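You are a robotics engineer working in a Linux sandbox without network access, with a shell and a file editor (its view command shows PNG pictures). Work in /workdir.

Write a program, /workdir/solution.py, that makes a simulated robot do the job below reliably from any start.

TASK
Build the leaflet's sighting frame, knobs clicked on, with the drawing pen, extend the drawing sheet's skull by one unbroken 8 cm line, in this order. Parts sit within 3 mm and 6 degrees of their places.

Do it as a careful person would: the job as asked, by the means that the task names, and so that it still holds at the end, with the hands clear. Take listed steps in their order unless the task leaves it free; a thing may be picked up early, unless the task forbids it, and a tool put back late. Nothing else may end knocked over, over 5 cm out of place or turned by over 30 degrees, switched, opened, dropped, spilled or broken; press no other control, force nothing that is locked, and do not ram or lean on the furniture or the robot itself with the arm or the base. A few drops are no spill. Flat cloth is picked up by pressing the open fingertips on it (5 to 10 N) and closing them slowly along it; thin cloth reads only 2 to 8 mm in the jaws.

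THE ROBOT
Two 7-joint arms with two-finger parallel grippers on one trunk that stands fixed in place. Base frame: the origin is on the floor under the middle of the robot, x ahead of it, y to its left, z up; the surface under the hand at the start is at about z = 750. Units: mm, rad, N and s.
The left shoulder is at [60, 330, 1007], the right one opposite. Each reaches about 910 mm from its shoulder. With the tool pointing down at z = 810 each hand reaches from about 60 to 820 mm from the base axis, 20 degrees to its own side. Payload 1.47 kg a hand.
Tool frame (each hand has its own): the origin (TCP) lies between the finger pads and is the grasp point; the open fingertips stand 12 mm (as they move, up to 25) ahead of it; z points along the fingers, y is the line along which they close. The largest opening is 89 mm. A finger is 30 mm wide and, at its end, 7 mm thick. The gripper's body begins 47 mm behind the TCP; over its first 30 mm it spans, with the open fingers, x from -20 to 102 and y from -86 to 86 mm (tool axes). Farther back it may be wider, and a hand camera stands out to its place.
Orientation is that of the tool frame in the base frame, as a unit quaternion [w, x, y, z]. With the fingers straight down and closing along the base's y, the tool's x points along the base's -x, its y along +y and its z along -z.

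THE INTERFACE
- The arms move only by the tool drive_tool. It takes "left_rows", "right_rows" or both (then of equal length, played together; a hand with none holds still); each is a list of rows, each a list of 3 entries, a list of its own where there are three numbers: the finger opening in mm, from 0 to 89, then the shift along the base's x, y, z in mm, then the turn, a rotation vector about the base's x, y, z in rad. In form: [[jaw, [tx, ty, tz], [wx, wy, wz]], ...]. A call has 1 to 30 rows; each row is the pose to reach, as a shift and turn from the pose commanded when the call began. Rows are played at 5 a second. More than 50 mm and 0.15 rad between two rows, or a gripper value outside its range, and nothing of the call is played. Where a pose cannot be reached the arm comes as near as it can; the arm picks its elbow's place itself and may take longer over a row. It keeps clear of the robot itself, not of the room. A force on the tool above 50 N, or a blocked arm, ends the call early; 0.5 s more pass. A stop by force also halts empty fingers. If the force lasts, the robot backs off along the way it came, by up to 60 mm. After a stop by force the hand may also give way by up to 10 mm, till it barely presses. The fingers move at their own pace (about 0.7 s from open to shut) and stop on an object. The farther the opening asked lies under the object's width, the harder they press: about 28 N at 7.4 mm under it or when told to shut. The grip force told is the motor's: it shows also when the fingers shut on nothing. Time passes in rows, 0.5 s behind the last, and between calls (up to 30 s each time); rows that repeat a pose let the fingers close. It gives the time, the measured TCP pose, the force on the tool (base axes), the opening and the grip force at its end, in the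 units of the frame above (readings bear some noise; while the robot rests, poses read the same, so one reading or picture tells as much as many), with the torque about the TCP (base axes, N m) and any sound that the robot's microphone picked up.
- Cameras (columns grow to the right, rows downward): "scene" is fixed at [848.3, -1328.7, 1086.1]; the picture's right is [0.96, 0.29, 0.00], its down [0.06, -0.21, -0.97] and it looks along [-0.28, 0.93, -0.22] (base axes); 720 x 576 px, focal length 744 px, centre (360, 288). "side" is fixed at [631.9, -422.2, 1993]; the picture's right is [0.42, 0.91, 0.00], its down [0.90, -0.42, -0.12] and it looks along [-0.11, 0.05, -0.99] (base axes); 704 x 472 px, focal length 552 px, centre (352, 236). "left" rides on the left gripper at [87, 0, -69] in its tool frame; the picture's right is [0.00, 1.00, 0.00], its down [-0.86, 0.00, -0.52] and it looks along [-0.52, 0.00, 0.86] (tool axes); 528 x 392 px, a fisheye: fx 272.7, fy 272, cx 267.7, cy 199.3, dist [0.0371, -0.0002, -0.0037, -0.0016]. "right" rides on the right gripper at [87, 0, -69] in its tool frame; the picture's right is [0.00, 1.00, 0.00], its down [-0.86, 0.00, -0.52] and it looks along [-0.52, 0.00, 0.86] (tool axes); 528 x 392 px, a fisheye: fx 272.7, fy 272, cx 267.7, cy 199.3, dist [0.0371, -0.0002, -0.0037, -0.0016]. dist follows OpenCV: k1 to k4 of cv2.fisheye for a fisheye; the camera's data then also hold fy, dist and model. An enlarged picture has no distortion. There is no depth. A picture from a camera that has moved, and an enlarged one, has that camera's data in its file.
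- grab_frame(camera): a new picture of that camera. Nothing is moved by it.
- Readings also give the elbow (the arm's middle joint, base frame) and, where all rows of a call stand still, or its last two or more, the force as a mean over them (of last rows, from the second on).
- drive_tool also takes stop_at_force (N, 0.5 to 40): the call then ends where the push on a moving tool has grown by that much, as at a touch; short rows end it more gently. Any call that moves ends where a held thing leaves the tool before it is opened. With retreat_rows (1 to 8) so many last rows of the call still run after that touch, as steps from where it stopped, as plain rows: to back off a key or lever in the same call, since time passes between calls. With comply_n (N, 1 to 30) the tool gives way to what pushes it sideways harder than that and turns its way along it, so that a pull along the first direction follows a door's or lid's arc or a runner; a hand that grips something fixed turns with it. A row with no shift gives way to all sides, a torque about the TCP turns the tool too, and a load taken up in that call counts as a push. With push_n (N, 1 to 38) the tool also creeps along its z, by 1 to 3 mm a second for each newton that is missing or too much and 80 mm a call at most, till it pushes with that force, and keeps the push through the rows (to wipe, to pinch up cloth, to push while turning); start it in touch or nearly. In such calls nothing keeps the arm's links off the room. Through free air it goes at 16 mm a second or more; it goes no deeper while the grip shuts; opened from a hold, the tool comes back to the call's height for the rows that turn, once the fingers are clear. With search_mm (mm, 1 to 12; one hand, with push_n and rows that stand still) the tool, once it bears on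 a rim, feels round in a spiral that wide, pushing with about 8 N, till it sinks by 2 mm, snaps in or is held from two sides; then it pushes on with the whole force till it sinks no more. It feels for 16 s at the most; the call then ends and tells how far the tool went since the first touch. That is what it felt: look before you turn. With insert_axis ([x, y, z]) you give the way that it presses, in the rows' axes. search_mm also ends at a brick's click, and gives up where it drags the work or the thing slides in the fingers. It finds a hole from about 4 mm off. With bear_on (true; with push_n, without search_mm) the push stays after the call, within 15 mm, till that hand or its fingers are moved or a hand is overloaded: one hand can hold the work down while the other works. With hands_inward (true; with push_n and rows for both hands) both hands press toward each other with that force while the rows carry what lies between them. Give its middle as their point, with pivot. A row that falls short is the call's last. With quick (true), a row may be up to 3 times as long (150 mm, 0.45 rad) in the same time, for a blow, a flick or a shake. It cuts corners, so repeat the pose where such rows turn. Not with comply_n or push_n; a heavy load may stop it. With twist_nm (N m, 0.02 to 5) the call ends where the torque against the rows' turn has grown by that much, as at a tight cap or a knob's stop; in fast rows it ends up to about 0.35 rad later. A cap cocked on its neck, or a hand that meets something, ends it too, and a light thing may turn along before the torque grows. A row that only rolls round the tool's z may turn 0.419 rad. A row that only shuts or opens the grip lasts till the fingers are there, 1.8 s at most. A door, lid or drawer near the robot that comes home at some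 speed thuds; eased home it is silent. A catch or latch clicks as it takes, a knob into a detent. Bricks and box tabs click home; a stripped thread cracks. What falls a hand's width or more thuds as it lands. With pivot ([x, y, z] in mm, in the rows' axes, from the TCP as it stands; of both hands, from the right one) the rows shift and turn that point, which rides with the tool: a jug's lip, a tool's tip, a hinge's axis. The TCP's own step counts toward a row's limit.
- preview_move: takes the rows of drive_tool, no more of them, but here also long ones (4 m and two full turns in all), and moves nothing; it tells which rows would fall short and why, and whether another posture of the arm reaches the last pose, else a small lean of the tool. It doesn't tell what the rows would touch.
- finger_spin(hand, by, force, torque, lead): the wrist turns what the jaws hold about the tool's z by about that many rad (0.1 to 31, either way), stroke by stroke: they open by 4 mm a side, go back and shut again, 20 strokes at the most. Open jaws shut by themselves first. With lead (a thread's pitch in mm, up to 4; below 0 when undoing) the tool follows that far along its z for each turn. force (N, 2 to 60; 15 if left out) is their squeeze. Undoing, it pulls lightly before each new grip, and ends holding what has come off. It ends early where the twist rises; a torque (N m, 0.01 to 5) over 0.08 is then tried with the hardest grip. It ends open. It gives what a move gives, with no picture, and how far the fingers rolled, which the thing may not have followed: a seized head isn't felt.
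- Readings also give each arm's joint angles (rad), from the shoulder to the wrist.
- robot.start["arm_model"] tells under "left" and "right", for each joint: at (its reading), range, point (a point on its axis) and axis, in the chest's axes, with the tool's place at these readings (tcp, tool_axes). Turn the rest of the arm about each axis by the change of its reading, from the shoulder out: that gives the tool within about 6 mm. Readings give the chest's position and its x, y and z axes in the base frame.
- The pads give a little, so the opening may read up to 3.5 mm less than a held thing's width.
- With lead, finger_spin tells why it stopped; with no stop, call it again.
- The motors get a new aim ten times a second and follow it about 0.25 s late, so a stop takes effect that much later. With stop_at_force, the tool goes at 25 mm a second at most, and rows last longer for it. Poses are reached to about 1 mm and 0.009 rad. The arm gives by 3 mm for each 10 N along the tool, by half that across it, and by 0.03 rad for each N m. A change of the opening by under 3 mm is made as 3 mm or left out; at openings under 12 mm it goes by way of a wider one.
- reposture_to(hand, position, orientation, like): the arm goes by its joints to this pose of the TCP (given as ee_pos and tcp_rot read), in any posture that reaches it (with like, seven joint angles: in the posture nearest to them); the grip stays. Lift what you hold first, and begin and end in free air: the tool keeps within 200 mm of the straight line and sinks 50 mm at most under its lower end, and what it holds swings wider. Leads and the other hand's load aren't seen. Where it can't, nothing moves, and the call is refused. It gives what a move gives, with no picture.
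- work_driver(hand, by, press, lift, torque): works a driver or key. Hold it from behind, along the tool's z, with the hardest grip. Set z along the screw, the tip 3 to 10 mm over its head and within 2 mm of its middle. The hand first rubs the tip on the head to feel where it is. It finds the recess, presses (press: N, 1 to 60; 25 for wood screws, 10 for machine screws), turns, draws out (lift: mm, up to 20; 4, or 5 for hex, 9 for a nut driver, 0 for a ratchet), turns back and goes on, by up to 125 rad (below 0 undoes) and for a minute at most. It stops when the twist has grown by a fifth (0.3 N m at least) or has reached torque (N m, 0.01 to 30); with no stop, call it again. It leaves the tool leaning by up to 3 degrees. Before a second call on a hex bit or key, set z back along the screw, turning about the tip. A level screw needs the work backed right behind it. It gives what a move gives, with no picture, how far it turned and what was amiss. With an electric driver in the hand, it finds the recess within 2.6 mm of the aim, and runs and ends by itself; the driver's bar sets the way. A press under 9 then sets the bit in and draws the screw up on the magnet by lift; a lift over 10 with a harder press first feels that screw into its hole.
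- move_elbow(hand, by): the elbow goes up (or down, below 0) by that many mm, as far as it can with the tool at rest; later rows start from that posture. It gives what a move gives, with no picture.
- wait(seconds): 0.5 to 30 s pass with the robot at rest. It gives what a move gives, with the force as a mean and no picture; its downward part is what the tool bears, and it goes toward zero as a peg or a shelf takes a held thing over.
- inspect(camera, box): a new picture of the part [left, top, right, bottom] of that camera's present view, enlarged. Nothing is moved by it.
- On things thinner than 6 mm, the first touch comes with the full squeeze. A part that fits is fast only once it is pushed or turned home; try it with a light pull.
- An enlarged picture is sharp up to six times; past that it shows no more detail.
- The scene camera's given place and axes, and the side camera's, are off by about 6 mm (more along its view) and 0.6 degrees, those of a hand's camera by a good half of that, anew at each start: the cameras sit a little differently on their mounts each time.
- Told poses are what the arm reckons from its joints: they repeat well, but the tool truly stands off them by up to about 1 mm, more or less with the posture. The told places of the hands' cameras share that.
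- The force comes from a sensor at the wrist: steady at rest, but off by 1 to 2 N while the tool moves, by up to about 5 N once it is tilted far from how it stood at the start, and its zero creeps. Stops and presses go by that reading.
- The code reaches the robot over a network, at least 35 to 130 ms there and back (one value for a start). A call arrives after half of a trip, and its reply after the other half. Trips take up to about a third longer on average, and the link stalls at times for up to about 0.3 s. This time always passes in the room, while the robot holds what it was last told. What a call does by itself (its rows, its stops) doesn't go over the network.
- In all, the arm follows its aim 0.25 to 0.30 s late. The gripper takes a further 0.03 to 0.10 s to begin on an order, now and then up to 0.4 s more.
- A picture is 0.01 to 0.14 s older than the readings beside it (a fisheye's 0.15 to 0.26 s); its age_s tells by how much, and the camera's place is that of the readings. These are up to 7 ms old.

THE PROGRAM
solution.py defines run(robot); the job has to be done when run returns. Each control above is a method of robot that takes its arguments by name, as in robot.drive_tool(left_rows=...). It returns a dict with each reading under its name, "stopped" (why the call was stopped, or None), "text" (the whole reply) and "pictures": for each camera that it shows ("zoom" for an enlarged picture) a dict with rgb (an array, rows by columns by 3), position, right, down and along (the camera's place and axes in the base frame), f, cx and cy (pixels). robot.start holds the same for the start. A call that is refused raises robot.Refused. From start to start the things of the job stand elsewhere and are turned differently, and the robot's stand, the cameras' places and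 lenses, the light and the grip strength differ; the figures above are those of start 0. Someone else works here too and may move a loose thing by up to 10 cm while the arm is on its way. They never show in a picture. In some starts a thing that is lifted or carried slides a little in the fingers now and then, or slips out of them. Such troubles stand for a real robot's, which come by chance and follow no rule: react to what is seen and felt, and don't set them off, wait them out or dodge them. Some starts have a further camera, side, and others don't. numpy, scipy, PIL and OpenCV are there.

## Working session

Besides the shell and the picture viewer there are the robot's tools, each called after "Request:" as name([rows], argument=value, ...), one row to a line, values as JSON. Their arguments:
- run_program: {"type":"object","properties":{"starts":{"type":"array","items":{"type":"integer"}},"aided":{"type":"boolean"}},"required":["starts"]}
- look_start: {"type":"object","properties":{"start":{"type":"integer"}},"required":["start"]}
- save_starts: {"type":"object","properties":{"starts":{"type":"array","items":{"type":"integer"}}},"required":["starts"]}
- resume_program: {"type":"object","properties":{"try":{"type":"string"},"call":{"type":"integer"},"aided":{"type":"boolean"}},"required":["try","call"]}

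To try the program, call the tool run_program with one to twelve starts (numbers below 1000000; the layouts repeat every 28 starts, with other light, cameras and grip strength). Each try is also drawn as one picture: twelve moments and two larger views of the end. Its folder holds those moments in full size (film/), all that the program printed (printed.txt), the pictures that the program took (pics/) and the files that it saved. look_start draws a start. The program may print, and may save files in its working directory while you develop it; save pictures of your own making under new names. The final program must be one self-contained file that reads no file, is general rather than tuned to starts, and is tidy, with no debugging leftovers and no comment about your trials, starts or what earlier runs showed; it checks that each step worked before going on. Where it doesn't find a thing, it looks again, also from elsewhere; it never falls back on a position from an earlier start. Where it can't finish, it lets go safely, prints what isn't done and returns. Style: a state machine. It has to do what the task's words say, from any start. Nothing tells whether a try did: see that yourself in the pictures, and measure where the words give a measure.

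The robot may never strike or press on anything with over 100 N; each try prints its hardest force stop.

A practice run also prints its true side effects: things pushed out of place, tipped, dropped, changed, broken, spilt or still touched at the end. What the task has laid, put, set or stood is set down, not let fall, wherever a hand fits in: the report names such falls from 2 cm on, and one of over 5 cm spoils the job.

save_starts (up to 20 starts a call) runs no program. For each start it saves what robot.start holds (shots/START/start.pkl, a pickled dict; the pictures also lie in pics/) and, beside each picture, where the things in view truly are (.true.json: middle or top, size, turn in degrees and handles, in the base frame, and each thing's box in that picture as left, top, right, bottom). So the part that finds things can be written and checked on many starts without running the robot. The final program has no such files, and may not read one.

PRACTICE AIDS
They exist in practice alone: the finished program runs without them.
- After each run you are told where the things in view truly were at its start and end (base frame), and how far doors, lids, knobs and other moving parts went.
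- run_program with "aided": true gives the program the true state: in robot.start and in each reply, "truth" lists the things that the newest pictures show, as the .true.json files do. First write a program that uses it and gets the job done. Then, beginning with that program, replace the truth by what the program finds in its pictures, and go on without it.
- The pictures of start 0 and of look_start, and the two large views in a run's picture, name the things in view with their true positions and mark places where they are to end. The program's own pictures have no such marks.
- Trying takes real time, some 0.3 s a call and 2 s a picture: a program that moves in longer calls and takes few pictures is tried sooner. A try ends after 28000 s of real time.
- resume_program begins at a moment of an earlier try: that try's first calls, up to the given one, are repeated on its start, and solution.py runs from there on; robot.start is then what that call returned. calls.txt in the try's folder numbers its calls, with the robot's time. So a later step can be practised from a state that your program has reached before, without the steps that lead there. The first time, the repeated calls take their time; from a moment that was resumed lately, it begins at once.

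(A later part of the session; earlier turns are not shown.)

```bash
cd /workdir && cat src/a_geometry.py src/d_parts.py
```

```text
"""Builds the leaflet's sighting frame, then extends the skull sketch with the drawing pen.

Units are mm, rad, N and s.  A pose is a 4 x 4 matrix in the base frame unless its name or
comment says otherwise.  Everything is found with the two hand cameras: coarsely by colour and
pattern on a rectified view of the table, then finely by fitting the edges of the parts' shapes.
"""
import time
from dataclasses import dataclass, replace
from functools import cached_property
from itertools import product

import cv2
import numpy as np
from scipy.linalg import eigvalsh
from scipy.ndimage import gaussian_filter1d
from scipy.spatial.transform import Rotation

UP = np.array([0.0, 0.0, 1.0])


class Trouble(Exception):
    """A step did not work out."""


class Blocked(Trouble):
    """There is no free way for a hand; it has not moved."""


# ---------------------------------------------------------------------------- poses

def pose(shift=(0, 0, 0), turn=(0, 0, 0)):
    T = np.eye(4)
    T[:3, :3] = Rotation.from_rotvec(turn).as_matrix()
    T[:3, 3] = shift
    return T


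def flat(x, y, z, yaw=0.0):
    return pose((x, y, z), (0, 0, yaw))


def inverse(T):
    return np.linalg.inv(T)


def apply(T, points):
    return np.asarray(points, float) @ T[:3, :3].T + T[:3, 3]


def shifted(T, by):
    T = T.copy()
    T[:3, 3] += by
    return T


def raised(T, dz):
    return shifted(T, UP * dz)


def backed(T, distance):
    return T @ pose((0, 0, -distance))


def at_height(T, z):
    return raised(T, z - T[2, 3])


def turn_between(A, B):
    """The rotation vector, in base axes, that takes A's orientation to B's."""
    return Rotation.from_matrix(B[:3, :3] @ A[:3, :3].T).as_rotvec()


def yaw_of(T):
    return np.arctan2(T[1, 0], T[0, 0])


def levelled(T, z):
    return flat(*T[:2, 3], z, yaw_of(T))


def lean_of(T):
    return np.arccos(np.clip(T[2, 2], -1, 1))


def norm(v):
    return np.linalg.norm(v, axis=-1)


def unit(v):
    v = np.asarray(v, float)
    return v / np.maximum(norm(v), 1e-9)[..., None]


def wrap(angle, period=2 * np.pi):
    return (angle + period / 2) % period - period / 2


def hand_down(point, yaw=0.0, pitch=0.0, roll=0.0):
    """A tool pose whose fingers point down, with the camera looking toward `yaw`.

    A positive pitch leans the hand away from its camera's side, which lifts the camera.
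    """
    return flat(*point, yaw) @ pose(turn=(roll, 0, 0)) @ pose(turn=(0, np.pi + pitch, 0))


# ---------------------------------------------------------------------------- the kit
# Each thing's frame has its origin in the middle of its underside.

TABLE_Z, TABLE_FRONT = 750.0, 270.0      # the front edge is no farther out than this
SHEET_Z = TABLE_Z + 0.3
POST_X, POST_Y, ROD_Y = 80.0, 48.0, -52.0
BEECH, BRASS, RED, STEEL = (190, 147, 100), (145, 106, 34), (165, 56, 45), (66, 63, 62)
GLASS, GREEN = (90, 88, 82), (50, 58, 47)


def plate_shape(half_x, half_y, height):
    return Shape().box((-half_x, -half_y, 0), (half_x, half_y, height), spacing=4)


def base_shape():
    shape = plate_shape(99.8, 74.8, 22)
    corners = 9.4 * np.array([(1, 1, 0), (-1, 1, 0), (-1, -1, 0), (1, -1, 0)])
    for x in (-POST_X, POST_X):
        middle = np.array([x, POST_Y, 22])
        for a, b in zip(corners, np.roll(corners, 1, axis=0)):
            shape.line(middle + a, middle + b, [UP], dark=-unit(a + b), spacing=1.2)
    return shape.hole((0, ROD_Y, 22), 5.3)


def leaflet_shape():
    shape = Shape()
    for x in (-210, 210):
        shape.line((x, -96, 2), (x, 96, 2), spacing=5).line((x, -96, 2), (x, 38, 265), spacing=5)
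    for z in range(30, 260, 30):
        shape.block((-208, 0.51 * z - 95, z - 30), (208, 97 - 0.23 * z, z))
    return shape.line((-210, -96, 2), (210, -96, 2), spacing=8).line((-210, 38, 265), (210, 38, 265), spacing=8)


def post_shape():
    """Two flanges with a groove between them on either side, flared at the top, and a pin."""
    shape = Shape().box((-9, -9, 0), (9, 9, 142.4), axes=(2,), spacing=4)
    for sx, sy in ((1, 1), (1, -1), (-1, 1), (-1, -1)):
        front, side = (sx, 0, 0), (0, sy, 0)
        for a, b, faces, spacing in (((9, 9, 0), (9, 2.4, 0), [front], 0.7), ((9, 9, 0), (0, 9, 0), [side], 0.9),
                                     ((9, 2.4, 0), (9, 2.4, 130), [front], 8),
                                     ((9, 9, 142.4), (0, 9, 142.4), [UP], 1.2),
                                     ((9, 3.8, 142.4), (0, 3.8, 142.4), [UP], 1.2),
                                     ((9, 9, 142.4), (9, 3.8, 142.4), [UP], 1)):
            shape.line(np.multiply(a, (sx, sy, 1)), np.multiply(b, (sx, sy, 1)), faces, spacing=spacing)
    return shape.turned((4, 143), (4, 159.8), (2.2, 163.7), (0, 163.7))


def bottom_rail_shape():
    shape = Shape().box((-69.7, -6.9, 0.3), (69.7, 6.9, 19.2), spacing=3)
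    return shape.box((-75, -2, 1.3), (-70, 2, 18.7), spacing=1).box((70, -2, 1.3), (75, 2, 18.7), spacing=1)


def pane_shape():
    """A clear plate with a grid of dark bars in it."""
    shape = Shape().box((-74.7, -2, 0), (74.7, 2, 104), spacing=6)
    shape.boxes = []
    for x in np.arange(-65, 66, 26):
        shape.dark_bar((x - 0.5, -2.1, 0), (x + 0.5, 2.1, 104), 2, 8)
        shape.dark_bar((x - 0.5, -2.1, 103.9), (x + 0.5, 2.1, 104), 1, 0.8)
    for z in np.arange(13, 92, 26):
        shape.dark_bar((-70, -2.1, z - 0.5), (70, 2.1, z + 0.5), 0, 8)
    return shape


def pane_top_shape():
    """What is clear to see of the pane edge on: its top, with the ends of the bars."""
    shape = Shape().box((-74.6, -2, 102.9), (74.6, 2, 103), axes=(0, 1), spacing=4)
    for x in np.arange(-65, 66, 26):
        shape.dark_bar((x - 0.5, -2.1, 103.9), (x + 0.5, 2.1, 104), 1, 0.6)
    return shape


def top_rail_shape():
    shape = Shape().box((-94.8, -9.9, 0), (94.8, 9.9, 10), spacing=3)
    return shape.hole((-POST_X, 0, 10), 4.75).hole((POST_X, 0, 10), 4.75)


def knob_shape():
    shape = Shape(vivid=True).hole((0, 0, 0), 4.4, -UP)
    return shape.turned((0, 0), (7, 0), (7, 3), (9.5, 7), (10, 12), (8.5, 17), (4, 20), (0, 20))


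def rod_shape():
    return Shape().turned((0, 0), (3.6, 0), (5, 1.6), (5, 71.4), (3.6, 73), (0, 73))


def sleeve_shape():
    shape = Shape().turned((0, 0), (8.9, 0), (8.9, 39.3), (8.2, 40), (0, 40))
    return shape.hole((0, 0, 40), 5.9).hole((0, 0, 0), 5.9, -UP)


def peep_shape():
    shape = Shape().turned((0, 0), (8.95, 0), (8.95, 19), (6.3, 21.5)).hole((0, 0, 0), 5.7, -UP)
    out = circle(60)[:, [0, 2, 1]]
    out = out[out[:, 2] > -0.8]
    for side in (-1, 1):
        shape._mark((0, 2 * side, 34) + 14.5 * out, np.cross((0, 1, 0), out), [(0, side, 0), out])
        shape.hole((0, 2 * side, 34), 4.4, np.array([0, side, 0]))
    return shape.block((-10, -2, 22), (10, 2, 44)).block((-14, -2, 28), (14, 2, 38))


def pen_shape():
    """The pen as if it stood on its tip, with the cap on its back end."""
    return Shape().turned((0, 0), (0.4, 0), (2.1, 5.5), (3.8, 13.5), (5.1, 31.5), (5.8, 60), (5.95, 102),
                          (6.4, 102.2), (6.55, 144.5), (5, 146.5), (0, 146.5))


@dataclass(eq=False)
class Thing:
    name: str
    shape: Shape
    solids: list
    pose: np.ndarray = None
    colour: tuple = None

    def lattice(self, steps):
        """Points in each of its solids, at these shares of their half edges."""
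        return np.concatenate([apply(box, list(product(steps, repeat=3))) for box in self.solids])


@dataclass(eq=False)
class Part(Thing):
    width: float = 0.0              # between the jaws while it stands
    grips: list = ()                # tool poses in its frame while it stands, the best first
    turns: int = 2                  # in how many turns about z it looks the same
    flips: bool = False             # whether it looks the same upside down
    rests: list = ()                # how it is turned when it lies on a level top
    leans: list = ()                # and when it stands or is propped up
    rights: float = 0.0             # from how many degrees of tilt it rights itself
    holds: list = ()                # where on its long axis it can be taken while it lies
    slot: tuple = ()                # where it comes on the board
    seat: tuple = ()                # where it goes on the base
    entry: float = 0.0              # how far over its seat it first meets the frame
    mates: list = ()                # the parts that guide it there
    fall: float = 0.0               # how far over its seat the hand has to let go
    peek: float = 0.0               # how far to its side the hand goes to see it
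    edge_on: Shape = None           # what is seen of it from right above, if less than its shape
    tint: tuple = None              # for parts that may stand beside the board
    last_seen: np.ndarray = None    # where to look first while its pose is unknown
    done: bool = False

    @property
    def height(self):
        return max(box[2, 3] + box[2, 2] for box in self.solids)

    @property
    def middle(self):
        return UP * self.height / 2

    @property
    def size(self):
        """How far it reaches from its middle."""
        return max(norm(np.abs(box[:3, 3] - self.middle) + np.diag(box)[:3]) for box in self.solids)


ROUND = 16
STANDING = np.eye(4)


def tipped(tilts, spin=0.0):
    """A part spun about its z axis, then tipped over by each of the tilts, in degrees."""
    return [pose(turn=(0, np.radians(tilt), 0)) @ pose(turn=UP * np.radians(spin)) for tilt in tilts]


def rolled(rolls, slope=0.0):
    """A part rolled about its x axis by each of the angles, with that axis sloping; in degrees."""
    return [pose(turn=(0, np.radians(slope), 0)) @ pose(turn=(np.radians(roll), 0, 0)) for roll in rolls]


def grips_at(z, yaws=(0.0,), pitches=(0.0, 0.25, -0.25, 0.45), x=0.0):
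    return [hand_down((x, 0, z), yaw, pitch) for pitch in pitches for yaw in yaws]


def knob_grips():
    """The bulb sits just behind the fingertips; in tight places, near a corner of the pads."""
    ways = ((0, 0, 8), (0, 8, 8), (0, -8, 8), (0.3, -8, 6.3), (-0.3, 8, 6.3), (0.55, -10, 6.3), (-0.55, 10, 6.3))
    return [hand_down((0, 0, 11), 0.0, pitch) @ pose((-aside, 0, behind - fingertip(20)))
            for pitch, aside, behind in ways]


def kit():
    """The frame's parts in the leaflet's order."""
    posts = [Part('post', post_shape(), [upright(9, 9, 142), upright(4, 4, 164)], colour=BEECH, width=18,
                  grips=grips_at(125, (0.0, np.pi / 2)), rests=[*tipped((90,)), *tipped((90,), 90)],
                  leans=[*tipped((0, 20, 50, 78, 102, 130, 160)), *tipped((78, 102), 90)],
                  holds=[(0, 0, z) for z in (100, 70, 130, 40)], slot=(x, 80, 4), seat=(side * POST_X, POST_Y, 4),
                  entry=18) for x, side in ((130, -1), (55, 1))]
    rail = dict(colour=BEECH, flips=True, rests=rolled((90, 0)), mates=posts,
                leans=[*rolled((45,)), *(T for slope in (12, 35, 60) for T in rolled((0, 90), slope))])
    bottom_rail = Part('bottom rail', bottom_rail_shape(), [upright(75, 7, 19.5)], width=14,
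                       grips=[hand_down((-42, 0, 36), 0.0, 0.27)], holds=[(x, 0, 10) for x in (0, 25, -25, 50, -50)],
                       slot=(-90, -55, 18), seat=(0, POST_Y, 22), entry=146, fall=10, **rail)
    pane = Part('grid pane', pane_shape(), [upright(75, 2, 104)], colour=GLASS, width=4, grips=grips_at(102, x=15),
                flips=True, leans=[*rolled((90, 76, 58, 38, 18, 0)), *rolled((90, 0), 12), *rolled((0,), 90)],
                holds=[(15, 0, 92), (50, 0, 92), (-50, 0, 92), (63, 0, 52), (-63, 0, 52)], slot=(-85, 80, 4),
                seat=(0, POST_Y, 42), entry=126, mates=posts, peek=50, edge_on=pane_top_shape())
    top_rail = Part('top rail', top_rail_shape(), [upright(95, 10, 10)], width=20,
                    grips=[*grips_at(24), hand_down((0, 0, 26.5))], holds=[(x, 0, 5) for x in (0, 25, -25, 55, -55)],
                    slot=(-80, 10, 25), seat=(0, POST_Y, 146), entry=22, **rail)
    knobs = [Part('knob', knob_shape(), [upright(10, 10, 20)], colour=BRASS, width=20, grips=knob_grips(), turns=ROUND,
                  rests=tipped((84,)), leans=tipped((0, 107, 146, 180)), rights=18, holds=[(0, 0, 11)], slot=(x, -60, 18),
                  seat=(post.seat[0], POST_Y, 156), entry=12, mates=[post], tint=(-0.7, 1.7, -1.0))
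             for x, post in zip((80, 140), posts)]
    rod = Part('sight rod', rod_shape(), [upright(5, 5, 73)], colour=BRASS, width=10, grips=grips_at(70), turns=ROUND,
               flips=True, rests=tipped((90,)), leans=tipped((0, 20, 45, 70)), holds=[(0, 0, z) for z in (52, 36, 66)],
               slot=(70, 15, 4), seat=(0, ROD_Y, 4), entry=18)
    sleeve = Part('sight sleeve', sleeve_shape(), [upright(9, 9, 40)], colour=RED, width=18, grips=grips_at(42),
                  turns=ROUND, flips=True, rests=tipped((90,)), leans=tipped((0, 30, 60)),
                  holds=[(0, 0, z) for z in (28, 20, 36)], slot=(135, 15, 18), seat=(0, ROD_Y, 22), entry=55,
                  mates=[rod], tint=(1.0, -1.7, 0.7))
    peep = Part('peep sight', peep_shape(), [upright(9, 9, 20), solid((-15, -2, 21), (15, 2, 48))], colour=STEEL,
                width=4, grips=grips_at(50, pitches=(0.0, -0.25, 0.25, 0.45)), rests=tipped((102,), 90), leans=[*tipped((0, 70, 135), 90), *tipped((80,))],
                holds=[(0, 0, 8), (0, 0, 2)], slot=(20, -75, 18), seat=(0, ROD_Y, 62), entry=15, mates=[rod])
    return [*posts, bottom_rail, pane, top_rail, *knobs, rod, sleeve, peep]


def drawing_pen():
    return Part('drawing pen', pen_shape(), [upright(6, 6, 146)], colour=GREEN, turns=ROUND, rests=tipped((90,)),
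                leans=tipped((78, 102)), holds=[(0, 0, 84)])


def board_solids():
    """The board, with the pegs and supports that its parts come on."""
    pegs = [flat(x, y, 18) @ upright(4, 4, 11) for x, y in ((80, -60), (140, -60), (135, 15), (20, -75))]
    return [upright(180, 115, 18), *pegs, *(flat(x, 10, 18) @ upright(4, 18, 7) for x in (-125, -35))]
```

```bash
cd /workdir && cat src/f_arm.py src/g_bench.py
```

```text
# ---------------------------------------------------------------------------- arms

class ArmModel:
    """Kinematics of one arm, for postures with the elbow up and the third joint at zero."""

    FREE = [0, 1, 3, 4, 5, 6]
    STRAIGHT_ELBOW = 0.4

    def __init__(self, start, side):
        told = start['arm_model'][side]
        chest = np.eye(4)
        chest[:3, :3], chest[:3, 3] = np.transpose(start['chest axes']), start['chest position']
        self.rest, self.limits = np.array(told['at']), np.array(told['range'])
        self.points = apply(chest, told['point'])
        self.axes = unit(np.array(told['axis']) @ chest[:3, :3].T)
        turn = Rotation.from_matrix(np.transpose(told['tool_axes'])).as_rotvec()
        self.tool = chest @ pose(told['tcp'], turn)

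    def forward(self, joints):
        """The tool's pose, and a point on each joint's axis with its direction."""
        turns = Rotation.from_rotvec(self.axes * (joints - self.rest)[:, None]).as_matrix()
        T, step, points, axes = np.eye(4), np.eye(4), [], []
        for turn, point, axis in zip(turns, self.points, self.axes):
            points.append(apply(T, point))
            axes.append(T[:3, :3] @ axis)
            step[:3, :3], step[:3, 3] = turn, point - turn @ point
            T = T @ step
        return T @ self.tool, np.array(points), np.array(axes)

    def solve(self, T):
        """Joint angles for a tool pose, or None where it is out of reach."""
        out = T[:3, 3] - self.points[0]
        joints = np.array([self.axes[0, 2] * np.arctan2(out[1], out[0]), 0.2, 0, 1.6, 0, 1.3, 0])
        now, _, axes = self.forward(joints)
        joints[6] = turn_between(now, T) @ axes[6]
        for _ in range(25):
            now, points, axes = self.forward(joints)
            miss = np.r_[(T[:3, 3] - now[:3, 3]) / 300, turn_between(now, T)]
            if np.abs(miss).max() < 1e-3:
                joints[6] = wrap(joints[6])
                return joints if self.margin(joints) > 0 else None
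            slope = np.vstack([np.cross(axes, now[:3, 3] - points).T / 300, axes.T])[:, self.FREE]
            step = np.linalg.solve(slope.T @ slope + 1e-3 * np.eye(6), slope.T @ miss)
            joints[self.FREE] += step * min(1.0, 0.5 / np.abs(step).max())
        return None

    def solids(self, joints, opening):
        """The hand, wrist and forearm in a posture."""
        T, points, _ = self.forward(joints)
        return [*T @ hand_solids(opening), beam(points[3], points[4], 55, 60), beam(points[4], points[6], 55, 60)]

    def margin(self, joints):
        """How far, in rad, a posture is from joint limits and from a straight elbow or wrist."""
        return min((joints - self.limits[:, 0]).min(), (self.limits[:, 1] - joints).min(),
                   joints[3] - self.STRAIGHT_ELBOW - 0.2, joints[5] - 0.1)


class Arm:
    """One arm with its gripper and hand camera."""

    def __init__(self, robot, side):
        self.robot, self.side = robot, side
        self.model = ArmModel(robot.start, side)
        self.reply = robot.start
        self.aim = self.tool
        self.jaw = self.opening
        self.lens = robot.start['pictures'][side]
        self.told_mount = inverse(self.model.tool) @ camera_pose(self.lens)
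        self.mount = self.told_mount
        self.settled = True
        self.sounds = ''
        self.part = None            # what the jaws hold
        self.held = None            # its pose in the tool frame

    def _read(self, name):
        return np.array(self.reply[f'{self.side}_{name}'], float)

    @property
    def tool(self):
        w, x, y, z = self._read('tcp_rot')
        return pose(self._read('ee_pos'), Rotation.from_quat([x, y, z, w]).as_rotvec())

    @property
    def joints(self):
        return self._read('joint angles')

    @property
    def force(self):
        return self._read('contact_force')

    @property
    def opening(self):
        return float(self._read('gripper_width'))

    @property
    def shoulder(self):
        return self.model.points[0]

    def load(self):
        """The solids that the hand carries, in the tool frame."""
        return [self.held @ box for box in self.part.solids] if self.part else []

    def hang(self):
        """How far under the TCP the load may hang once it has slid and swung."""
        return norm(corners(self.part, self.held)).max() + 30 if self.part else 1.0

    def solids(self):
        """The arm and its load where they are."""
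        return [*self.model.solids(self.joints, self.opening), *(self.tool @ box for box in self.load())]

    def screens(self):
        """What the held part hides from the camera."""
        return [(self.tool @ self.held, self.part.shape)] if self.part else []

    def _call(self, control, aim, **arguments):
        """Run a control; returns why it was stopped, or None."""
        self.reply = getattr(self.robot, control)(**arguments)
        self.settled = False
        self.sounds += self.reply.get('heard') or ''
        stopped = self.reply['stopped']
        self.aim = self.tool if stopped or aim is None else aim
        if self.part and self.opening < 1.5:
            raise Trouble(f'the {self.part.name} slipped out of the fingers')
        return stopped

    def follow(self, poses, **options):
        """Drive through the poses, one to a row."""
        rows = [[float(self.jaw), (T[:3, 3] - self.aim[:3, 3]).tolist(),
                 turn_between(self.aim, T).tolist()] for T in poses]
        aim = None if 'push_n' in options or 'comply_n' in options else poses[-1]
        return self._call('drive_tool', aim, **{f'{self.side}_rows': rows}, **options)

    def move(self, T, step=30.0, **options):
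        """Go straight to a pose, at `step` mm to a row or as near to that as one call allows."""
        shift, turn = T[:3, 3] - self.aim[:3, 3], turn_between(self.aim, T)
        n = int(np.clip(np.ceil(max(norm(shift) / step, norm(turn) / 0.1)), 1, 30))
        start = self.aim
        return self.follow([pose(start[:3, 3] + shift * k / n, turn * k / n) @ shifted(start, -start[:3, 3])
                            for k in range(1, n + 1)], **options)

    def go(self, T, **options):
        """Like move, but with no call where the hand is there already."""
        return self.move(T, **options) if norm((T - self.aim)[:3, 3]) > 1 else None

    def swing(self, start, end):
        """Follow the tool's way from one posture to another, in legs that each end in its posture."""
        postures = np.linspace(start, end, 200)
        poses = [self.model.forward(joints)[0] for joints in postures]
        rows = np.cumsum([max(norm((b - a)[:3, 3]) / 36, norm(turn_between(a, b)) / 0.11)
                          for a, b in zip(poses, poses[1:])])
        marks = 1 + np.flatnonzero(np.diff(rows.astype(int), append=-1))
        for leg in np.array_split(marks, 1 + len(marks) // 10):
            stopped = self.follow([poses[k] for k in leg]) or self.reposture(postures[leg[-1]])
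            if stopped:
                return stopped
        return None

    def reposture(self, joints):
        """Bring the elbow back to where the posture has it, with the tool in its place."""
        if np.abs(self.joints - joints).max() < 0.15:
            return None
        x, y, z, w = Rotation.from_matrix(self.aim[:3, :3]).as_quat().tolist()
        try:
            return self._call('reposture_to', self.aim, hand=self.side, position=self.aim[:3, 3].tolist(),
                              orientation=[w, x, y, z], like=joints.tolist())
        except self.robot.Refused:
            return None

    def set_jaw(self, opening):
        self.jaw = opening
        return self.follow([self.aim] * 2)

    def rest(self):
        """Let the arm come to rest; the force is then read as a mean."""
        return self._call('wait', self.aim, seconds=0.5)

    def _shot(self, picture):
        tool = camera_pose(picture) @ inverse(self.told_mount)
        return Shot(picture, tool @ self.mount, tool, self.opening)

    def _settle(self):
        if not self.settled:
            time.sleep(0.35)
            self.settled = True

    def look(self):
        self._settle()
        return self._shot(self.robot.grab_frame(camera=self.side)['pictures'][self.side])

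    def zoom(self, points, margin=10.0):
        """An enlarged picture of these points with `margin` mm round them; None if out of view."""
        view = Shot(self.lens, self.tool @ self.mount, self.tool, self.opening)
        points = np.atleast_2d(points)
        pixels = view.project(points)
        spare = (margin * self.lens['f'] / norm(points - view.eye))[:, None]
        low = np.maximum((pixels - spare).min(0), 0)
        high = np.minimum((pixels + spare).max(0), view.size)
        if np.any(high - low < 4):
            return None
        half = np.minimum(max(44, (high - low).max() / 2), view.size / 2)
        middle = np.clip((low + high) / 2, half, view.size - half)
        self._settle()
        box = np.rint(np.r_[middle - half, middle + half]).astype(int).tolist()
        return self._shot(self.robot.inspect(camera=self.side, box=box)['pictures']['zoom'])

    def calibrate(self):
        """Find how the camera sits on the hand from its view of the open fingers."""
        outline, views = finger_outline(self.opening), []
        for side in (-1, 1):
            finger = [(x, side * (self.opening / 2 + 3), z) for x, z in ((16, 11), (-15, -18))]
            shot = self.zoom(apply(self.tool, finger), 8)
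            views.append((Shot(shot.picture, self.told_mount, np.eye(4), shot.opening), outline))
        found = fit_shape(views, np.eye(4), [5, 5, 5, 0.012, 0.012, 0.012], frame=self.told_mount)
        if found.support < 0.7:
            return False
        self.mount = inverse(found.pose) @ self.told_mount
        return True


# ---------------------------------------------------------------------------- the bench

class Bench:
    """Where everything on the table is believed to be."""

    def __init__(self):
        self.table = Thing('table', None, [upright(1500, 1500, 30)], flat(0, 0, TABLE_Z - 30))
        self.shoulders = Thing('shoulders', None, [flat(60, y, 0) @ upright(70, 70, 330) for y in (-330, 330)],
                               flat(0, 0, TABLE_Z))
        self.board = Thing('board', plate_shape(180, 115, 18), board_solids())
        self.base = Thing('base', base_shape(), [upright(100, 75, 22)])
        self.leaflet = Thing('leaflet', leaflet_shape(), [
            upright(210, 97, 3), beam((0, -96, 0), (0, 40, 268), 16, 212), solid((-160, -40, 0), (160, 97, 200))])
        self.helper = Thing('helping hand', None, [])
        self.pen = drawing_pen()
        self.parts = [*kit(), self.pen]

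    def things(self, *but):
        fixtures = self.table, self.shoulders, self.board, self.base, self.leaflet, self.helper
        return [thing for thing in (*fixtures, *self.parts) if thing.pose is not None and thing not in but]

    def obstacles(self, *but):
        return np.array([thing.pose @ box for thing in self.things(*but) for box in thing.solids])

    def screens(self, *but):
        """The things that may hide something from a camera."""
        return [(thing.pose, thing.shape) for thing in self.things(*but) if thing.shape]

    def covers(self, plate, point):
        return np.all(np.abs(apply(inverse(plate.pose), point)[:2]) < np.diag(plate.solids[0])[:2])

    def level(self, point):
        """The height of the table, board or base at a point."""
        return TABLE_Z + max([0, *(2 * plate.solids[0][2, 2] for plate in (self.board, self.base)
                                   if self.covers(plate, point))])

    def riders(self, plate):
        return [part for part in self.parts
                if part.pose is not None and plate.pose is not None and self.covers(plate, part.pose[:3, 3])]

    def move(self, plate, T):
        """Note where a large thing is, together with the parts that are on it."""
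        for part in self.riders(plate):
            part.pose = T @ inverse(plate.pose) @ part.pose
        plate.pose = T

    def backing(self, plate, T, shot, screens):
        """How well a picture shows a large thing in the pose T, together with the parts that are on it."""
        group = [(T @ inverse(plate.pose) @ thing.pose, thing.shape) for thing in (plate, *self.riders(plate))]
        return np.mean([fit_shape([(shot, shape)], P, JUST_PLACED, others=screens + group[:k] + group[k + 1:]).support
                        for k, (P, shape) in enumerate(group)])

    def seat(self, part):
        return self.base.pose @ pose(part.seat)

    def known_places(self, part):
        """The poses that a part has in its place on the board, and on its way down to its seat."""
        heights = np.arange(0, part.entry + 10, 12)
        return [self.board.pose @ pose(part.slot), *(raised(self.seat(part), dz) for dz in heights)] if part.slot else []

    def free_spots(self, part, near):
        """Points of the bare table, well apart and with room round them, the roomiest and nearest first."""
        others, found = self.obstacles(part, self.table), []
        spots = [np.array([x, y, TABLE_Z]) for x in TABLE_FRONT + np.arange(60, 241, 30) for y in range(-420, 621, 40)]
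        rooms = [(spot, gaps(pose(spot) @ upright(part.size, part.size, 150), others).min()) for spot in spots]
        for spot, room in sorted(rooms, key=lambda pair: norm(pair[0] - near[:3, 3]) - 8 * pair[1]):
            if room > 15 and all(norm(spot - other) > 100 for other in found):
                found.append(spot)
        return found


def corners(thing, T=None):
    return apply(thing.pose if T is None else T, thing.lattice((-1, 1)))


def pivot(part, T):
    """A level frame in the middle of a part that is in the pose T."""
    return pose(apply(T, part.middle))


def both_ends(part, T):
    """A part's pose, and its pose upside down if that looks the same; a round one is spun so that y lies level."""
    poses = [T, T @ pose(2 * part.middle, (np.pi, 0, 0))][:1 + part.flips]
    return [P @ pose(turn=UP * np.arctan2(-P[2, 1], -P[2, 0]) * (part.turns == ROUND)) for P in poses]


def is_near(part, T, distance):
    """Whether a part is in the pose T, give or take its symmetry, `distance` and 5 degrees."""
    apart = min((inverse(T) @ P for P in both_ends(part, part.pose)), key=lean_of)
    twist = 0 if part.turns == ROUND else wrap(yaw_of(apart), 2 * np.pi / part.turns)
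    offset = (apply(apart, part.middle) - part.middle) * (1, 1, 0.75)
    return norm(offset) < distance and max(lean_of(apart), abs(twist)) < np.radians(5)


def swung_poses(shot, part, tool, T):
    """Poses between the pads in which a picture from the side may show a part that was held in the pose T."""
    plane = tool @ pose((0, 0, 12), (-np.pi / 2 * np.sign(apply(inverse(tool), shot.eye)[1]), 0, 0))
    back, pads = inverse(plane), plane @ solid((-14, -12, -1), (14, 14, 1))
    rest = shifted(back @ T, -apply(back @ T, part.middle) * (1, 1, 0))
    view = Shot(shot.picture, back @ shot.camera, back @ shot.tool, shot.opening)
    search = OutlineSearch(view, part, 0 * UP, part.size + 12, min(1.5, part.size / 30))
    poses = (plane @ P for _, P in search.best(rest, np.arange(0, 2 * np.pi, min(0.2, 3 / part.size)), 100))
    return [P for P in poses if gaps(P @ np.array(part.solids), pads).min() < 0][:12]


def fit_held(side, own, part, T):
    """Fit a held part, last seen in the pose T, to a picture from the side and one from its own hand."""
    fingers, fits = [(own.tool, finger_blocks(own.opening))], []
    for guess in [*swung_poses(side, part, own.tool, T), *(raised(T, -slide) for slide in (0, 5, 10))]:
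        frame = shifted(own.tool, apply(guess, part.middle) - own.tool[:3, 3])
        fit = fit_shape([(side, part.shape), (own, part.edge_on or part.shape)], guess, SWUNG, frame, fingers)
        fits.append(Fit(min(both_ends(part, fit.pose), key=lean_of), fit.support, fit.weakest, 2 * fit.in_view,
                        tone_of([side, own], part, fit.pose, fingers)))
    return max(fits, key=lambda fit: fit.evidence)


SEARCH_REACH = 150.0


def set_on(part, T, point):
    """A part, turned as in the pose T, with its middle over a point and its underside level with it."""
    return shifted(T, point - [*apply(T, part.middle)[:2], apply(T, part.shape.points)[:, 2].min()])


def outline_guesses(shot, part, spot, reach, bench):
    """Poses round a spot of the table in which a picture may show a part, the likeliest first."""
    cell = min(1.5, (reach + part.size) / 60)
    search, found = OutlineSearch(shot, part, spot + 9 * UP, reach, cell), []
    for rest in (*part.rests, *part.leans):
        rest = set_on(part, rest, 0 * UP)
        tiles = 1 if corners(part, rest)[:, 2].max() * reach < 5000 else 3
        step = 7 if part.turns == ROUND and abs(rest[2, 2]) > 0.99 else min(0.3, 5 / part.size)
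        for score, T in search.best(rest, np.arange(0, 2 * np.pi, step), 3, tiles):
            ray = apply(T, part.middle) - shot.eye
            floors = {bench.level(apply(T, part.middle)), min(map(bench.level, corners(part, T)))}
            found += [(score, shifted(T, ray / ray[2] * (floor - TABLE_Z - 9))) for floor in floors]
    return [T for _, T in sorted(found, key=lambda guess: -guess[0])]


def tone_of(shots, part, T, others):
    """How well the pictures show a part's colour where it would be in the pose T."""
    core = apply(T, part.lattice((-0.5, 0, 0.5)))
    seen = [shot.sample(shot.project(core)[None])[0][shot.sees(core, others)] for shot in shots]
    return np.mean([likeness(np.median(colours, 0), part.colour) for colours in seen if len(colours)] or [0])


def fit_loose(shots, part, T, bench):
    """Fit a part that may rest anyhow, from a guess that is least sure along the first picture's view."""
    middle = apply(T, part.middle)
    frame = pose(middle, np.pi * unit(UP + unit(shots[0].eye - middle)))
    others = bench.screens(bench.board, bench.base)
    fit = fit_shape([(shot, part.shape) for shot in shots], T, ANYHOW, frame, others)
    fit.tone = tone_of(shots, part, fit.pose, others)
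    return fit


def guess_poses(shots, part, spot, reach, bench, hints):
    """The poses, round a spot of the table or near one of the hints, in which two pictures best show a part."""
    fits = [fit_loose(order, part, T, bench) for order in (shots, shots[::-1])
            for T in outline_guesses(order[0], part, spot, reach, bench)[:20]]
    fits = [fit for fit in fits if gaps(pivot(part, fit.pose) @ upright(1, 1, 1), bench.obstacles()).min() > 0
            and gaps(fit.pose @ np.array(part.solids), bench.obstacles()).min() > -9]
    fits += [fit_loose(shots, part, T, bench) for T in hints]
    distinct = []
    for fit in sorted(fits, key=lambda fit: -fit.evidence):
        if all(norm(apply(fit.pose, part.middle) - apply(other.pose, part.middle)) > 15 for other in distinct):
            distinct.append(fit)
    return distinct


def settled(part, T, bench):
    """A fitted pose, right way up; where it is about to stand or lie on a top, made to do just that."""
    T = min(both_ends(part, T), key=lean_of)
    middle = apply(T, part.middle)
    if lean_of(T) < max(2 / part.size, np.radians(part.rights + 1)):
        T = flat(*middle - part.middle, yaw_of(T))
    lowest = min(apply(T, part.shape.points), key=lambda point: point[2] - bench.level(point))
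    gap = lowest[2] - bench.level(lowest)
    return raised(T, -gap) if abs(gap) < 2.5 else T


def square(centre, half):
    return centre + half * np.array([(1, 1, 0), (1, -1, 0), (-1, 1, 0), (-1, -1, 0)])


def best_fit(shots, shape, guesses, prior, others=()):
    fits = [fit_shape([(shot, shape) for shot in shots], T, prior, others=others) for T in guesses]
    return max(fits, key=lambda fit: fit.support)
```

```bash
cd /workdir && export OMP_NUM_THREADS=1 OPENBLAS_NUM_THREADS=1 && cat dev/m_debug.py && cat dev/ed.py && cat dev/pq dev/pb dev/pl && cat src/e_search.py
```

```text
# ======== dev only: tracing
import pickle as _pk, traceback as _tb
import builtins as _b
_print=_b.print; _TR=open('trace.txt','w') if __name__!='solution' else None
def print(*a,**k): _print(*a,**k,file=_TR,flush=True)
_FITS=[]; _N=[0]; _JOB=[None]; _TRUTH={}
_fit0=fit_shape
def _r(v,n=1): return '['+' '.join(f'{x:.{n}f}' for x in np.ravel(v))+']'
def _name(shape):
    j=_JOB[0]
    for t in (j.bench.board,j.bench.base,j.bench.leaflet,*j.bench.parts,*[v for v in vars(j.bench).values() if isinstance(v,Thing)]):
        if t.shape is shape: return t.name
    return 'hand' if shape.on_hand else '?'
def fit_shape(views,guess,prior,frame=None,others=()):
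    f=_fit0(views,guess,prior,frame,others)
    F=guess if frame is None else frame
    d=inverse(F)@f.pose@inverse(guess)@F
    nm=_name(views[0][1])
    callers=[__import__('sys')._getframe(k).f_code.co_name for k in (1,2)]
    if 'fit_loose' in callers or 'fit_held' in callers: return f
    quiet='best_fit' in callers
    if not quiet: print(f'      fit#{len(_FITS)} {nm} s={f.support:.2f}/{f.in_view:.1f} d={_r(d[:3,3])} r={_r(1000*turn_between(np.eye(4),d),0)} at={_r(f.pose[:3,3])}')
    _FITS.append(dict(name=nm,state=getattr(_JOB[0],'_st',''),guess=guess,prior=prior,frame=frame,pose=f.pose,support=f.support,
        others=[(T,_name(s)) for T,s in others],shots=[getattr(s,'_id',None) for s,_ in views]))
    return f
_SHOTS=[]; _Q=[{}]
_shot0=Arm._shot
def _shot(self,picture):
    s=_shot0(self,picture); s._id=len(_SHOTS)
    _SHOTS.append(({**picture,'rgb':cv2.imencode('.png',np.asarray(picture['rgb'],np.uint8))[1]},s.camera,s.tool,s.opening,_N[0],getattr(_JOB[0],'_st','')))
    return s
Arm._shot=_shot
class _Spy:
    def __init__(s,r): s._r=r; s.start=r.start; s.Refused=r.Refused
    def __getattr__(s,name):
        fn=getattr(s._r,name)
        def call(**k):
            try: out=fn(**k)
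            except Exception as e:
                print('    REFUSED',name,str(e)[:300]); raise
            _N[0]+=1
            for t in out.get('truth',[]) or []: _TRUTH[(t['name'],tuple(t['centre']))]=(_N[0],t)
            if name not in('inspect','grab_frame'):
                sw=__import__('sys')._getframe(3).f_code.co_name in('swing','go','set_jaw') or __import__('sys')._getframe(4).f_code.co_name=='go'; sw=sw and not out['stopped'] and not out.get('heard')
                side=k.get('hand') or ('left' if 'left_rows' in k else 'right' if 'right_rows' in k else _JOB[0].arm.side)
                opt={a:b for a,b in k.items() if a not in('left_rows','right_rows','hand','position','orientation','like')}
                extra={a:b for a,b in out.items() if not a.startswith(('left','right','chest','stopped')) and a not in('text','pictures','stopped','time_s','truth')}
                rows=k.get(side+'_rows')
                what=f'{name[:5]} {side[0]}'+(f' n{len(rows)} j{rows[-1][0]:.0f} {_r(rows[-1][1])}' if rows else '')
                if not sw: print(f'    {_N[0]} t{out["time_s"]:.0f} {what} {opt or ""} -> {_r(out[side+"_ee_pos"])} F{_r(out[side+"_contact_force"])} w{out[side+"_gripper_width"]} g{out[side+"_gripper_force"]:.0f} {(out["stopped"] or "")[:110].replace('the force on the tool changed by as much as was asked','FORCE').split('; the comm')[0]} {extra or ""}')
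                if name=='reposture_to' and np.abs(_Q[0].get(side,0)-np.array(k['like'])).max()>0.7: print('      drift was',_r(_Q[0].get(side,0)-np.array(k['like']),2))
                _Q[0][side]=np.array(out[side+'_joint angles'])
                if name=='reposture_to' and np.abs(np.array(out[side+'_joint angles'])-k['like']).max()>0.25: print('      posture differs',_r(out[side+'_joint angles'],2),_r(k['like'],2))
            return out
        return call
def _true(name,c):
    nm={'post':'grooved post','knob':'post knob'}.get(name,name)
    ts=[t for n,t in _TRUTH.values() if t['name']==nm and n>_N[0]-8]
    t=min(ts,key=lambda t:norm(t['centre']-c),default=None)
    return f"true {t['centre']} tilt {t.get('tilt')}" if t else ''
_gp0=guess_poses
def guess_poses(shots,part,spot,reach,bench,hints):
    fits=_gp0(shots,part,spot,reach,bench,hints)
    for f in [f for k,f in enumerate(fits[:1 if reach<50 else 3]) if f.evidence>0.33 or reach<50]:
        c=apply(f.pose,part.middle)
        _FITS.append(dict(name=part.name,state='search',guess=f.pose,prior=ANYHOW,frame=None,pose=f.pose,support=f.support,others=[],shots=[s._id for s in shots]))
        print(f'      guess#{len(_FITS)-1} r{reach:.0f} ev={f.evidence:.2f} s={f.support:.2f} v={f.in_view:.1f} tone={f.tone:.2f} at={_r(c)} tilt={np.degrees(lean_of(f.pose)):.0f}',_true(part.name,c))
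    return fits
_fh0=fit_held
def fit_held(side,own,part,T):
    t0=time.process_time(); f=_fh0(side,own,part,T); c=apply(f.pose,part.middle)
    _FITS.append(dict(name=part.name,state='examine',guess=T,prior=SWUNG,frame=own.tool,pose=f.pose,support=f.support,others=[],shots=[side._id,own._id]))
    print(f'      examined#{len(_FITS)-1} s={f.support:.2f} v={f.in_view:.1f} tone={f.tone:.2f} moved={_r(c-apply(T,part.middle))} swing={np.degrees(turn_between(T,f.pose)@own.tool[:3,1]):.1f} at={_r(c)} tilt={np.degrees(lean_of(f.pose)):.1f} {time.process_time()-t0:.0f}s',_true(part.name,c))
    return f
_go0=Job.go_on
def _go(self):
    t0=time.process_time(); out=_go0(self); w=self.way
    print(f'      way on {out.__name__} {w.purpose} {w.arm.side} cost {w.cost:.1f} lean {lean_of(w.end@w.grip@pose(turn=(np.pi,0,0))):.2f} to {_r(w.end[:3,3],0)} {time.process_time()-t0:.0f}s'); return out
Job.go_on=_go
_plan0=Job.plan
def _plan(self):
    t0=time.process_time(); w=_plan0(self)
    if w: print(f'      way {w.purpose} {w.arm.side} cost {w.cost:.1f} lean {lean_of(w.starts[0]@w.grip@pose(turn=(np.pi,0,0))):.2f} from {_r(w.starts[0][:3,3],0)} tilt {np.degrees(lean_of(w.starts[0])):.0f} to {_r(w.end[:3,3],0)} {time.process_time()-t0:.0f}s')
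    return w
Job.plan=_plan
def _wrap(name):
    fn=getattr(Job,name)
    def w(self,*a,**k):
        self._st=name+' '+(self.part.name if self.part else '')
        print('  ==',self._st,'@%d'%_N[0]); _SNAPS.setdefault(_N[0],[]).append(_snap(self,name))
        try: return fn(self,*a,**k)
        except Trouble as e:
            print('  !! TROUBLE',e); _EV.append(f'{_N[0]}:{e}'); raise
    w.__name__=name
    setattr(Job,name,w)
_EV=[]; _SNAPS={}; _START=[None]
def _things(job): b=job.bench; return [b.board,b.base,b.leaflet,*b.parts,b.helper]
def _strip(r): return {k:({c:{a:b for a,b in p.items() if a!='rgb'} for c,p in v.items()} if k=='pictures' else v) for k,v in r.items() if k not in('text','truth')}
def _blank(start):
    for c in('left','right'): start['pictures'][c]['rgb']=np.zeros((392,528,3),np.uint8)
    return start
def _plain(job,v):
    if isinstance(v,Thing): return ('@thing',_things(job).index(v))
    if isinstance(v,Arm): return ('@arm',v.side)
    if isinstance(v,Way): return ('@way',{k:_plain(job,x) for k,x in vars(v).items()})
    if isinstance(v,list): return [_plain(job,x) for x in v]
    return v
def _rich(job,v):
    if isinstance(v,tuple) and v and isinstance(v[0],str) and v[0].startswith('@'):
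        if v[0]=='@thing': return _things(job)[v[1]]
        if v[0]=='@arm': return job._arms[v[1]]
        return Way(**{k:_rich(job,x) for k,x in v[1].items()})
    if isinstance(v,list): return [_rich(job,x) for x in v]
    return v
def _snap(job,state):
    return _pk.dumps(dict(state=state,job={k:_plain(job,v) for k,v in vars(job).items() if k not in('robot','bench','_arms') and not isinstance(v,TopView)},
        things=[{k:v for k,v in vars(t).items() if k in('pose','done','last_seen') or k=='solids' and t is job.bench.helper} for t in _things(job)],
        arms={a.side:{k:(_strip(v) if k=='reply' else _plain(job,v)) for k,v in vars(a).items() if k not in('robot','model','lens')} for a in job.arms}))
def _restore(job,d):
    job._arms={a.side:a for a in job.arms}
    for t,v in zip(_things(job),d['things']): vars(t).update(v)
    for side,v in d['arms'].items(): vars(job._arms[side]).update({k:_rich(job,x) for k,x in v.items()})
    vars(job).update({k:_rich(job,v) for k,v in d['job'].items()})
    first=Job.calibrate
    def once(self):
        Job.calibrate=first; return getattr(self,globals().get('_GOTO') or d['state'])
    Job.calibrate=once
import re as _re, inspect as _in
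for _n,_f in list(vars(Job).items()):
    if callable(_f) and _n in _STATES.split(): _wrap(_n)
def run(robot):
    spy=_Spy(robot)
    if '_RESUMES' in globals():
        import base64
        def off(r):
            arms=_pk.loads(_pk.loads(base64.b64decode(r[0]))[1])['arms']
            return sum(norm(np.subtract(a['reply'][s+'_ee_pos'],robot.start[s+'_ee_pos'])) for s,a in arms.items())
        r=min(_RESUMES,key=off)
        if off(r)<3 and robot.start['time_s']>0:
            globals().update(_RESUME=r[0],_GOTO=r[1]); spy.start,d,_N[0]=_pk.loads(base64.b64decode(_RESUME)); _blank(spy.start)
    _START[0]=_strip(spy.start); job=Job(spy); _JOB[0]=job
    if '_RESUME' in globals(): _restore(job,_pk.loads(d))
    if '_hook' in globals(): _hook(job)
    if '_UPTO' in globals():
        choose0=Job.choose; n0=sum(p.done for p in job.bench.parts)
        Job.choose=lambda self: None if sum(p.done for p in self.bench.parts)>=n0+_UPTO else choose0(self)
    try: job.run()
    except Trouble: pass
    except Exception: print(_tb.format_exc()[-900:]); _EV.append('CRASH '+_tb.format_exc()[-300:])
    finally:
        _pk.dump(dict(fits=_FITS,shots=_SHOTS,truth=_TRUTH,snaps=_SNAPS,start=_START[0]),open('log.pkl','wb'))
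        _TR.close(); _print('SUMMARY seated',sum(p.done for p in job.bench.parts),'calls',_N[0],'events',_EV)
def sub(p,a,b,new):
    p='/workdir/src/'+p.removesuffix('.py')+'.py'; s=open(p).read(); i=s.index(a); j=s.index(b,i) if b else len(s)
    open(p,'w').write(s[:i]+new+s[j:])
def rep(p,a,b):
    p='/workdir/src/'+p.removesuffix('.py')+'.py'; s=open(p).read(); assert s.count(a)==1,(s.count(a),a)
    open(p,'w').write(s.replace(a,b))
#!/bin/bash
# pq run from to [width]: everything between two calls, less the multi-start fits and plain travel
/workdir/dev/pb $1 $2 $3 '.' ${4:-160} | awk '/fit#/{ n=$2 $3; c++; last=$0; if (n==p) {next} p=n; print; next } {p=""; print}' | grep -v 'guess#.*r150 ev=0.[0-2]' | grep -vE 'drive . n[0-9]+ j[0-9]+ \[[^]]*\] +-> .* g[0-9]+ *$'
#!/bin/bash
# pb run from to : brief log between two call numbers (states, guesses, ways, troubles, stops)
/workdir/dev/pl $1 | awk -v a=$2 -v b=$3 '{ if (match($0,/@[0-9]+$/)) n=substr($0,RSTART+1)+0; if (n>=a && n<=b) print }' | grep -E "${4:-guess#|way |!!|\*\*|held moved|Setback|cannot|== (search|drag|present|take_over|lay|press|give_up)}" | grep -v Setback | cut -c1-${5:-150}
#!/bin/bash
# pl run [from-regex]  : printed log without blank lines
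f=$(ls -d /workdir/runs/$1* | head -1); [ -d /workdir/runs/$1 ] && f=/workdir/runs/$1
if [ -n "$2" ]; then sed -n "/$2/,\$p" $f/trace.txt; else cat $f/trace.txt; fi | grep -v '^\s*$' | sed -e "s/'stop_at_force'/sf/; s/ hand): /) /; s/stopped in row/STOP/; s/  */ /g" | cut -c1-${3:-190}
# ---------------------------------------------------------------------------- coarse search

class TopView:
    """A picture laid out on level planes round a point of the table."""

    def __init__(self, shot, centre, reach, cell):
        self.shot, self.cell = shot, cell
        self.half = int(reach / cell) + 1
        steps = np.arange(-self.half, self.half + 1) * cell
        self.grid = np.stack(np.meshgrid(centre[0] + steps, centre[1] + steps), -1)

    def colours(self, z):
        """The colours on the plane at height z, and where it is in view."""
        points = np.dstack([self.grid, np.full(self.grid.shape[:2], z)])
        pixels = self.shot.project(points)
        return self.shot.sample(pixels), self.shot.sees_pixels(pixels)


class OutlineSearch(TopView):
    """Slides a thing's outline, and its colour if it has one, over a picture, up to `reach` from a point."""

    DIRECTIONS = 12

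    def __init__(self, shot, thing, centre, reach, cell):
        super().__init__(shot, centre, reach + 1.3 * max(norm(thing.shape.points)) + 8 * cell, cell)
        self.thing, self.centre, self.steps = thing, centre, int(reach / cell)
        self.core = thing.lattice((-0.45, 0.45)) if thing.colour else np.zeros((0, 3))
        self.planes = {}

    def plane(self, z):
        """For each direction, how clearly the colour changes that way and not across it; last, its likeness."""
        if z not in self.planes:
            colours, seen = self.colours(z)
            logs = cv2.GaussianBlur(np.log(colours + 10), (0, 0), 1.2)
            dx, dy = (np.gradient(logs, axis=k) for k in (1, 0))
            xx, xy, yy = (dx * dx).sum(2), (dx * dy).sum(2), (dy * dy).sum(2)
            change = np.array([np.sqrt(np.abs(x * x * xx + 2 * x * y * xy + y * y * yy))
                               for x, y, _ in circle(2 * self.DIRECTIONS)[:self.DIRECTIONS].tolist()])
            change = np.maximum(change - np.roll(change, self.DIRECTIONS // 2, axis=0), 0)
            layers = [*change / (change + 0.05), likeness(colours, self.thing.colour or STEEL)]
            self.planes[z] = np.where(seen, layers, np.float32(0.2))
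        return self.planes[z]

    def scores(self, T, rows, columns):
        """How well the picture shows the thing when its pose T is shifted by these many cells."""
        eye = self.shot.eye - self.cell * np.array([columns.mean(), rows.mean(), 0])
        points, along, _ = self.thing.shape.edges(apply(inverse(T), eye))
        pick = slice(None, None, max(1, len(points) // 60))
        across = np.cross(along[pick] @ T[:3, :3].T, apply(T, points[pick]) - eye)
        layers = np.rint(np.arctan2(across[:, 1], across[:, 0]) / np.pi * self.DIRECTIONS).astype(int)
        layers = [*layers % self.DIRECTIONS, *[-1] * len(self.core)]
        points = apply(T, np.vstack([points[pick], self.core]))
        ray, levels = points - eye, np.round(points[:, 2] / 4) * 4
        spots = points + ray * ((levels - points[:, 2]) / ray[:, 2])[:, None]
        firsts = np.rint((spots - self.centre)[:, :2] / self.cell).astype(int) + self.half + (columns[0], rows[0])
        cuts = [self.plane(z)[k, j:j + len(rows), i:i + len(columns)] for z, k, (i, j) in zip(levels, layers, firsts)]
        outline, core = cuts[:len(across)], cuts[len(across):]
        match = sum(outline, np.zeros((len(rows), len(columns)))) / max(1, len(outline))
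        return match * (np.sqrt(sum(core) / len(core)) if core else 1)

    def best(self, rest, yaws, count, tiles=1):
        """The best poses, with their scores, for a shape that rests as in `rest` on the centre's level.

        A tall shape looks different across the picture and needs more than one tile.
        """
        poses = [flat(*self.centre, yaw) @ rest for yaw in yaws]
        bands = np.array_split(np.arange(-self.steps, self.steps + 1), tiles)
        scores = np.array([np.block([[self.scores(T, rows, columns) for columns in bands] for rows in bands])
                           for T in poses])
        top = scores.max(0)
        peaks = np.argwhere(top == cv2.dilate(top, np.ones((9, 9))))
        return [(top[j, i], shifted(poses[scores[:, j, i].argmax()], [*(np.array([i, j]) - self.steps) * self.cell, 0]))
                for j, i in peaks[np.argsort(-top[tuple(peaks.T)])[:count]]]


def search_colour(shot, tint, size, around, reach, count=4):
    """Points near `around`, at its height, where a spot under `size` wide stands out in a tint.

    `tint` weighs the logarithms of red, green and blue.
    """
    view = TopView(shot, around, reach, 1.5)
    colours, seen = view.colours(around[2])
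    spot = cv2.GaussianBlur(np.log(colours + 10) @ np.float32(tint), (0, 0), 2.5)
    r = int(size / 2 / view.cell)
    spot = seen * (spot - cv2.dilate(spot, cv2.circle(np.zeros((2 * r + 1,) * 2, np.uint8), (r, r), r, 1)))
    peaks = np.argwhere((spot == cv2.dilate(spot, np.ones((r, r)))) & (spot > 0.18))
    peaks = peaks[np.argsort(-spot[tuple(peaks.T)])[:count]]
    return [np.r_[view.grid[j, i], around[2]] for j, i in peaks]


class InkView(TopView):
    """A top view of the drawing sheet: where there is paper, and how dark the lines on it are."""

    def __init__(self, shot, centre, reach, others):
        super().__init__(shot, centre, reach, 0.4)
        colours, seen = self.colours(SHEET_Z)
        coarse = np.dstack([self.grid, np.full(seen.shape, SHEET_Z)])[::4, ::4]
        free = cv2.resize(shot.sees(coarse, others).astype(np.uint8), seen.shape, interpolation=cv2.INTER_NEAREST)
        seen = cv2.erode(free & seen, disc(15), borderValue=0) > 0
        blank = cv2.medianBlur(colours.astype(np.uint8), 31).astype(np.float32)
        grey = blank.mean(2)
        white = (blank[..., 0] < 1.4 * blank[..., 2]) & (grey > 0.5 * np.percentile(grey, 95))
        self.paper = seen & (cv2.erode(white.astype(np.uint8), disc(15)) > 0)
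        self.no_paper = seen & ~self.paper
        self.ink = self.paper * (1 - cv2.GaussianBlur(colours.mean(2), (0, 0), 1.0) / np.maximum(grey, 1))

    def at(self, image, points):
        """The values of one of the view's images at points of the sheet; 0 outside the view."""
        cells = ((points[..., :2] - self.grid[0, 0]) / self.cell).astype(np.float32)
        return cv2.remap(image.astype(np.float32), cells, None, cv2.INTER_LINEAR)

    def sketch(self):
        """The points of the largest drawing in view."""
        grain = np.median(np.abs(self.ink[self.paper])) if self.paper.any() else 0
        labels = cv2.connectedComponents((self.ink > max(0.03, 6 * grain)).astype(np.uint8))[1]
        lines = ((np.bincount(labels.ravel()) > 25)[labels] & (labels > 0)).astype(np.uint8)
        labels = cv2.connectedComponents(cv2.dilate(lines, disc(28)))[1] * lines
        sizes = np.bincount(labels[labels > 0], minlength=2)
        points = self.grid[labels == max(1, sizes.argmax())]
        return np.column_stack([points, np.full(len(points), SHEET_Z)])

    def shows_all(self, sketch):
        """Whether there is paper in view all round a sketch, so that none of it can be hidden."""
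        return len(sketch) > 500 and self.at(self.paper, sketch[::10, None] + 5 * circle(8)).min() > 0.5

    def follow(self, start, end):
        """How far toward `end` the ink runs from `start` without a gap; None if too much is hidden."""
        if self.at(self.paper, strip(start, end, 0, 6)).min() < 0.5:
            return None
        ink = self.ink > 0.1
        labels = cv2.connectedComponents(cv2.dilate(ink.astype(np.uint8), disc(1)))[1] * ink
        points = self.grid[ink & np.isin(labels, labels[norm(self.grid - start[:2]) < 7])]
        return max((np.r_[point, SHEET_Z] for point in points), key=lambda point: point @ (end - start), default=start)


def strip(start, end, spare, half_width):
    """A grid of points along a line, row by row across it, but for `spare` mm at either end."""
    along = unit(end - start)
    middle = start + np.arange(spare, norm(end - start) - spare, 0.3)[:, None] * along
    return middle[:, None] + np.arange(-half_width, half_width, 0.2)[:, None] * np.cross(UP, along)


def loose_end(sketch):
    """The point where a stroke of a sketch ends in the open, and its heading there."""
    def openness(point):
        near = (sketch - point)[norm(sketch - point) < 18, :2]
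        return norm(near.mean(0)) - 3 * np.sqrt(eigvalsh(np.cov(near.T, bias=True))[0])

    end = max(sketch[::2], key=openness)
    return end, unit(end - sketch[norm(sketch - end) < 12].mean(0))


def disc(radius):
    return cv2.getStructuringElement(cv2.MORPH_ELLIPSE, (2 * radius + 1,) * 2)
```

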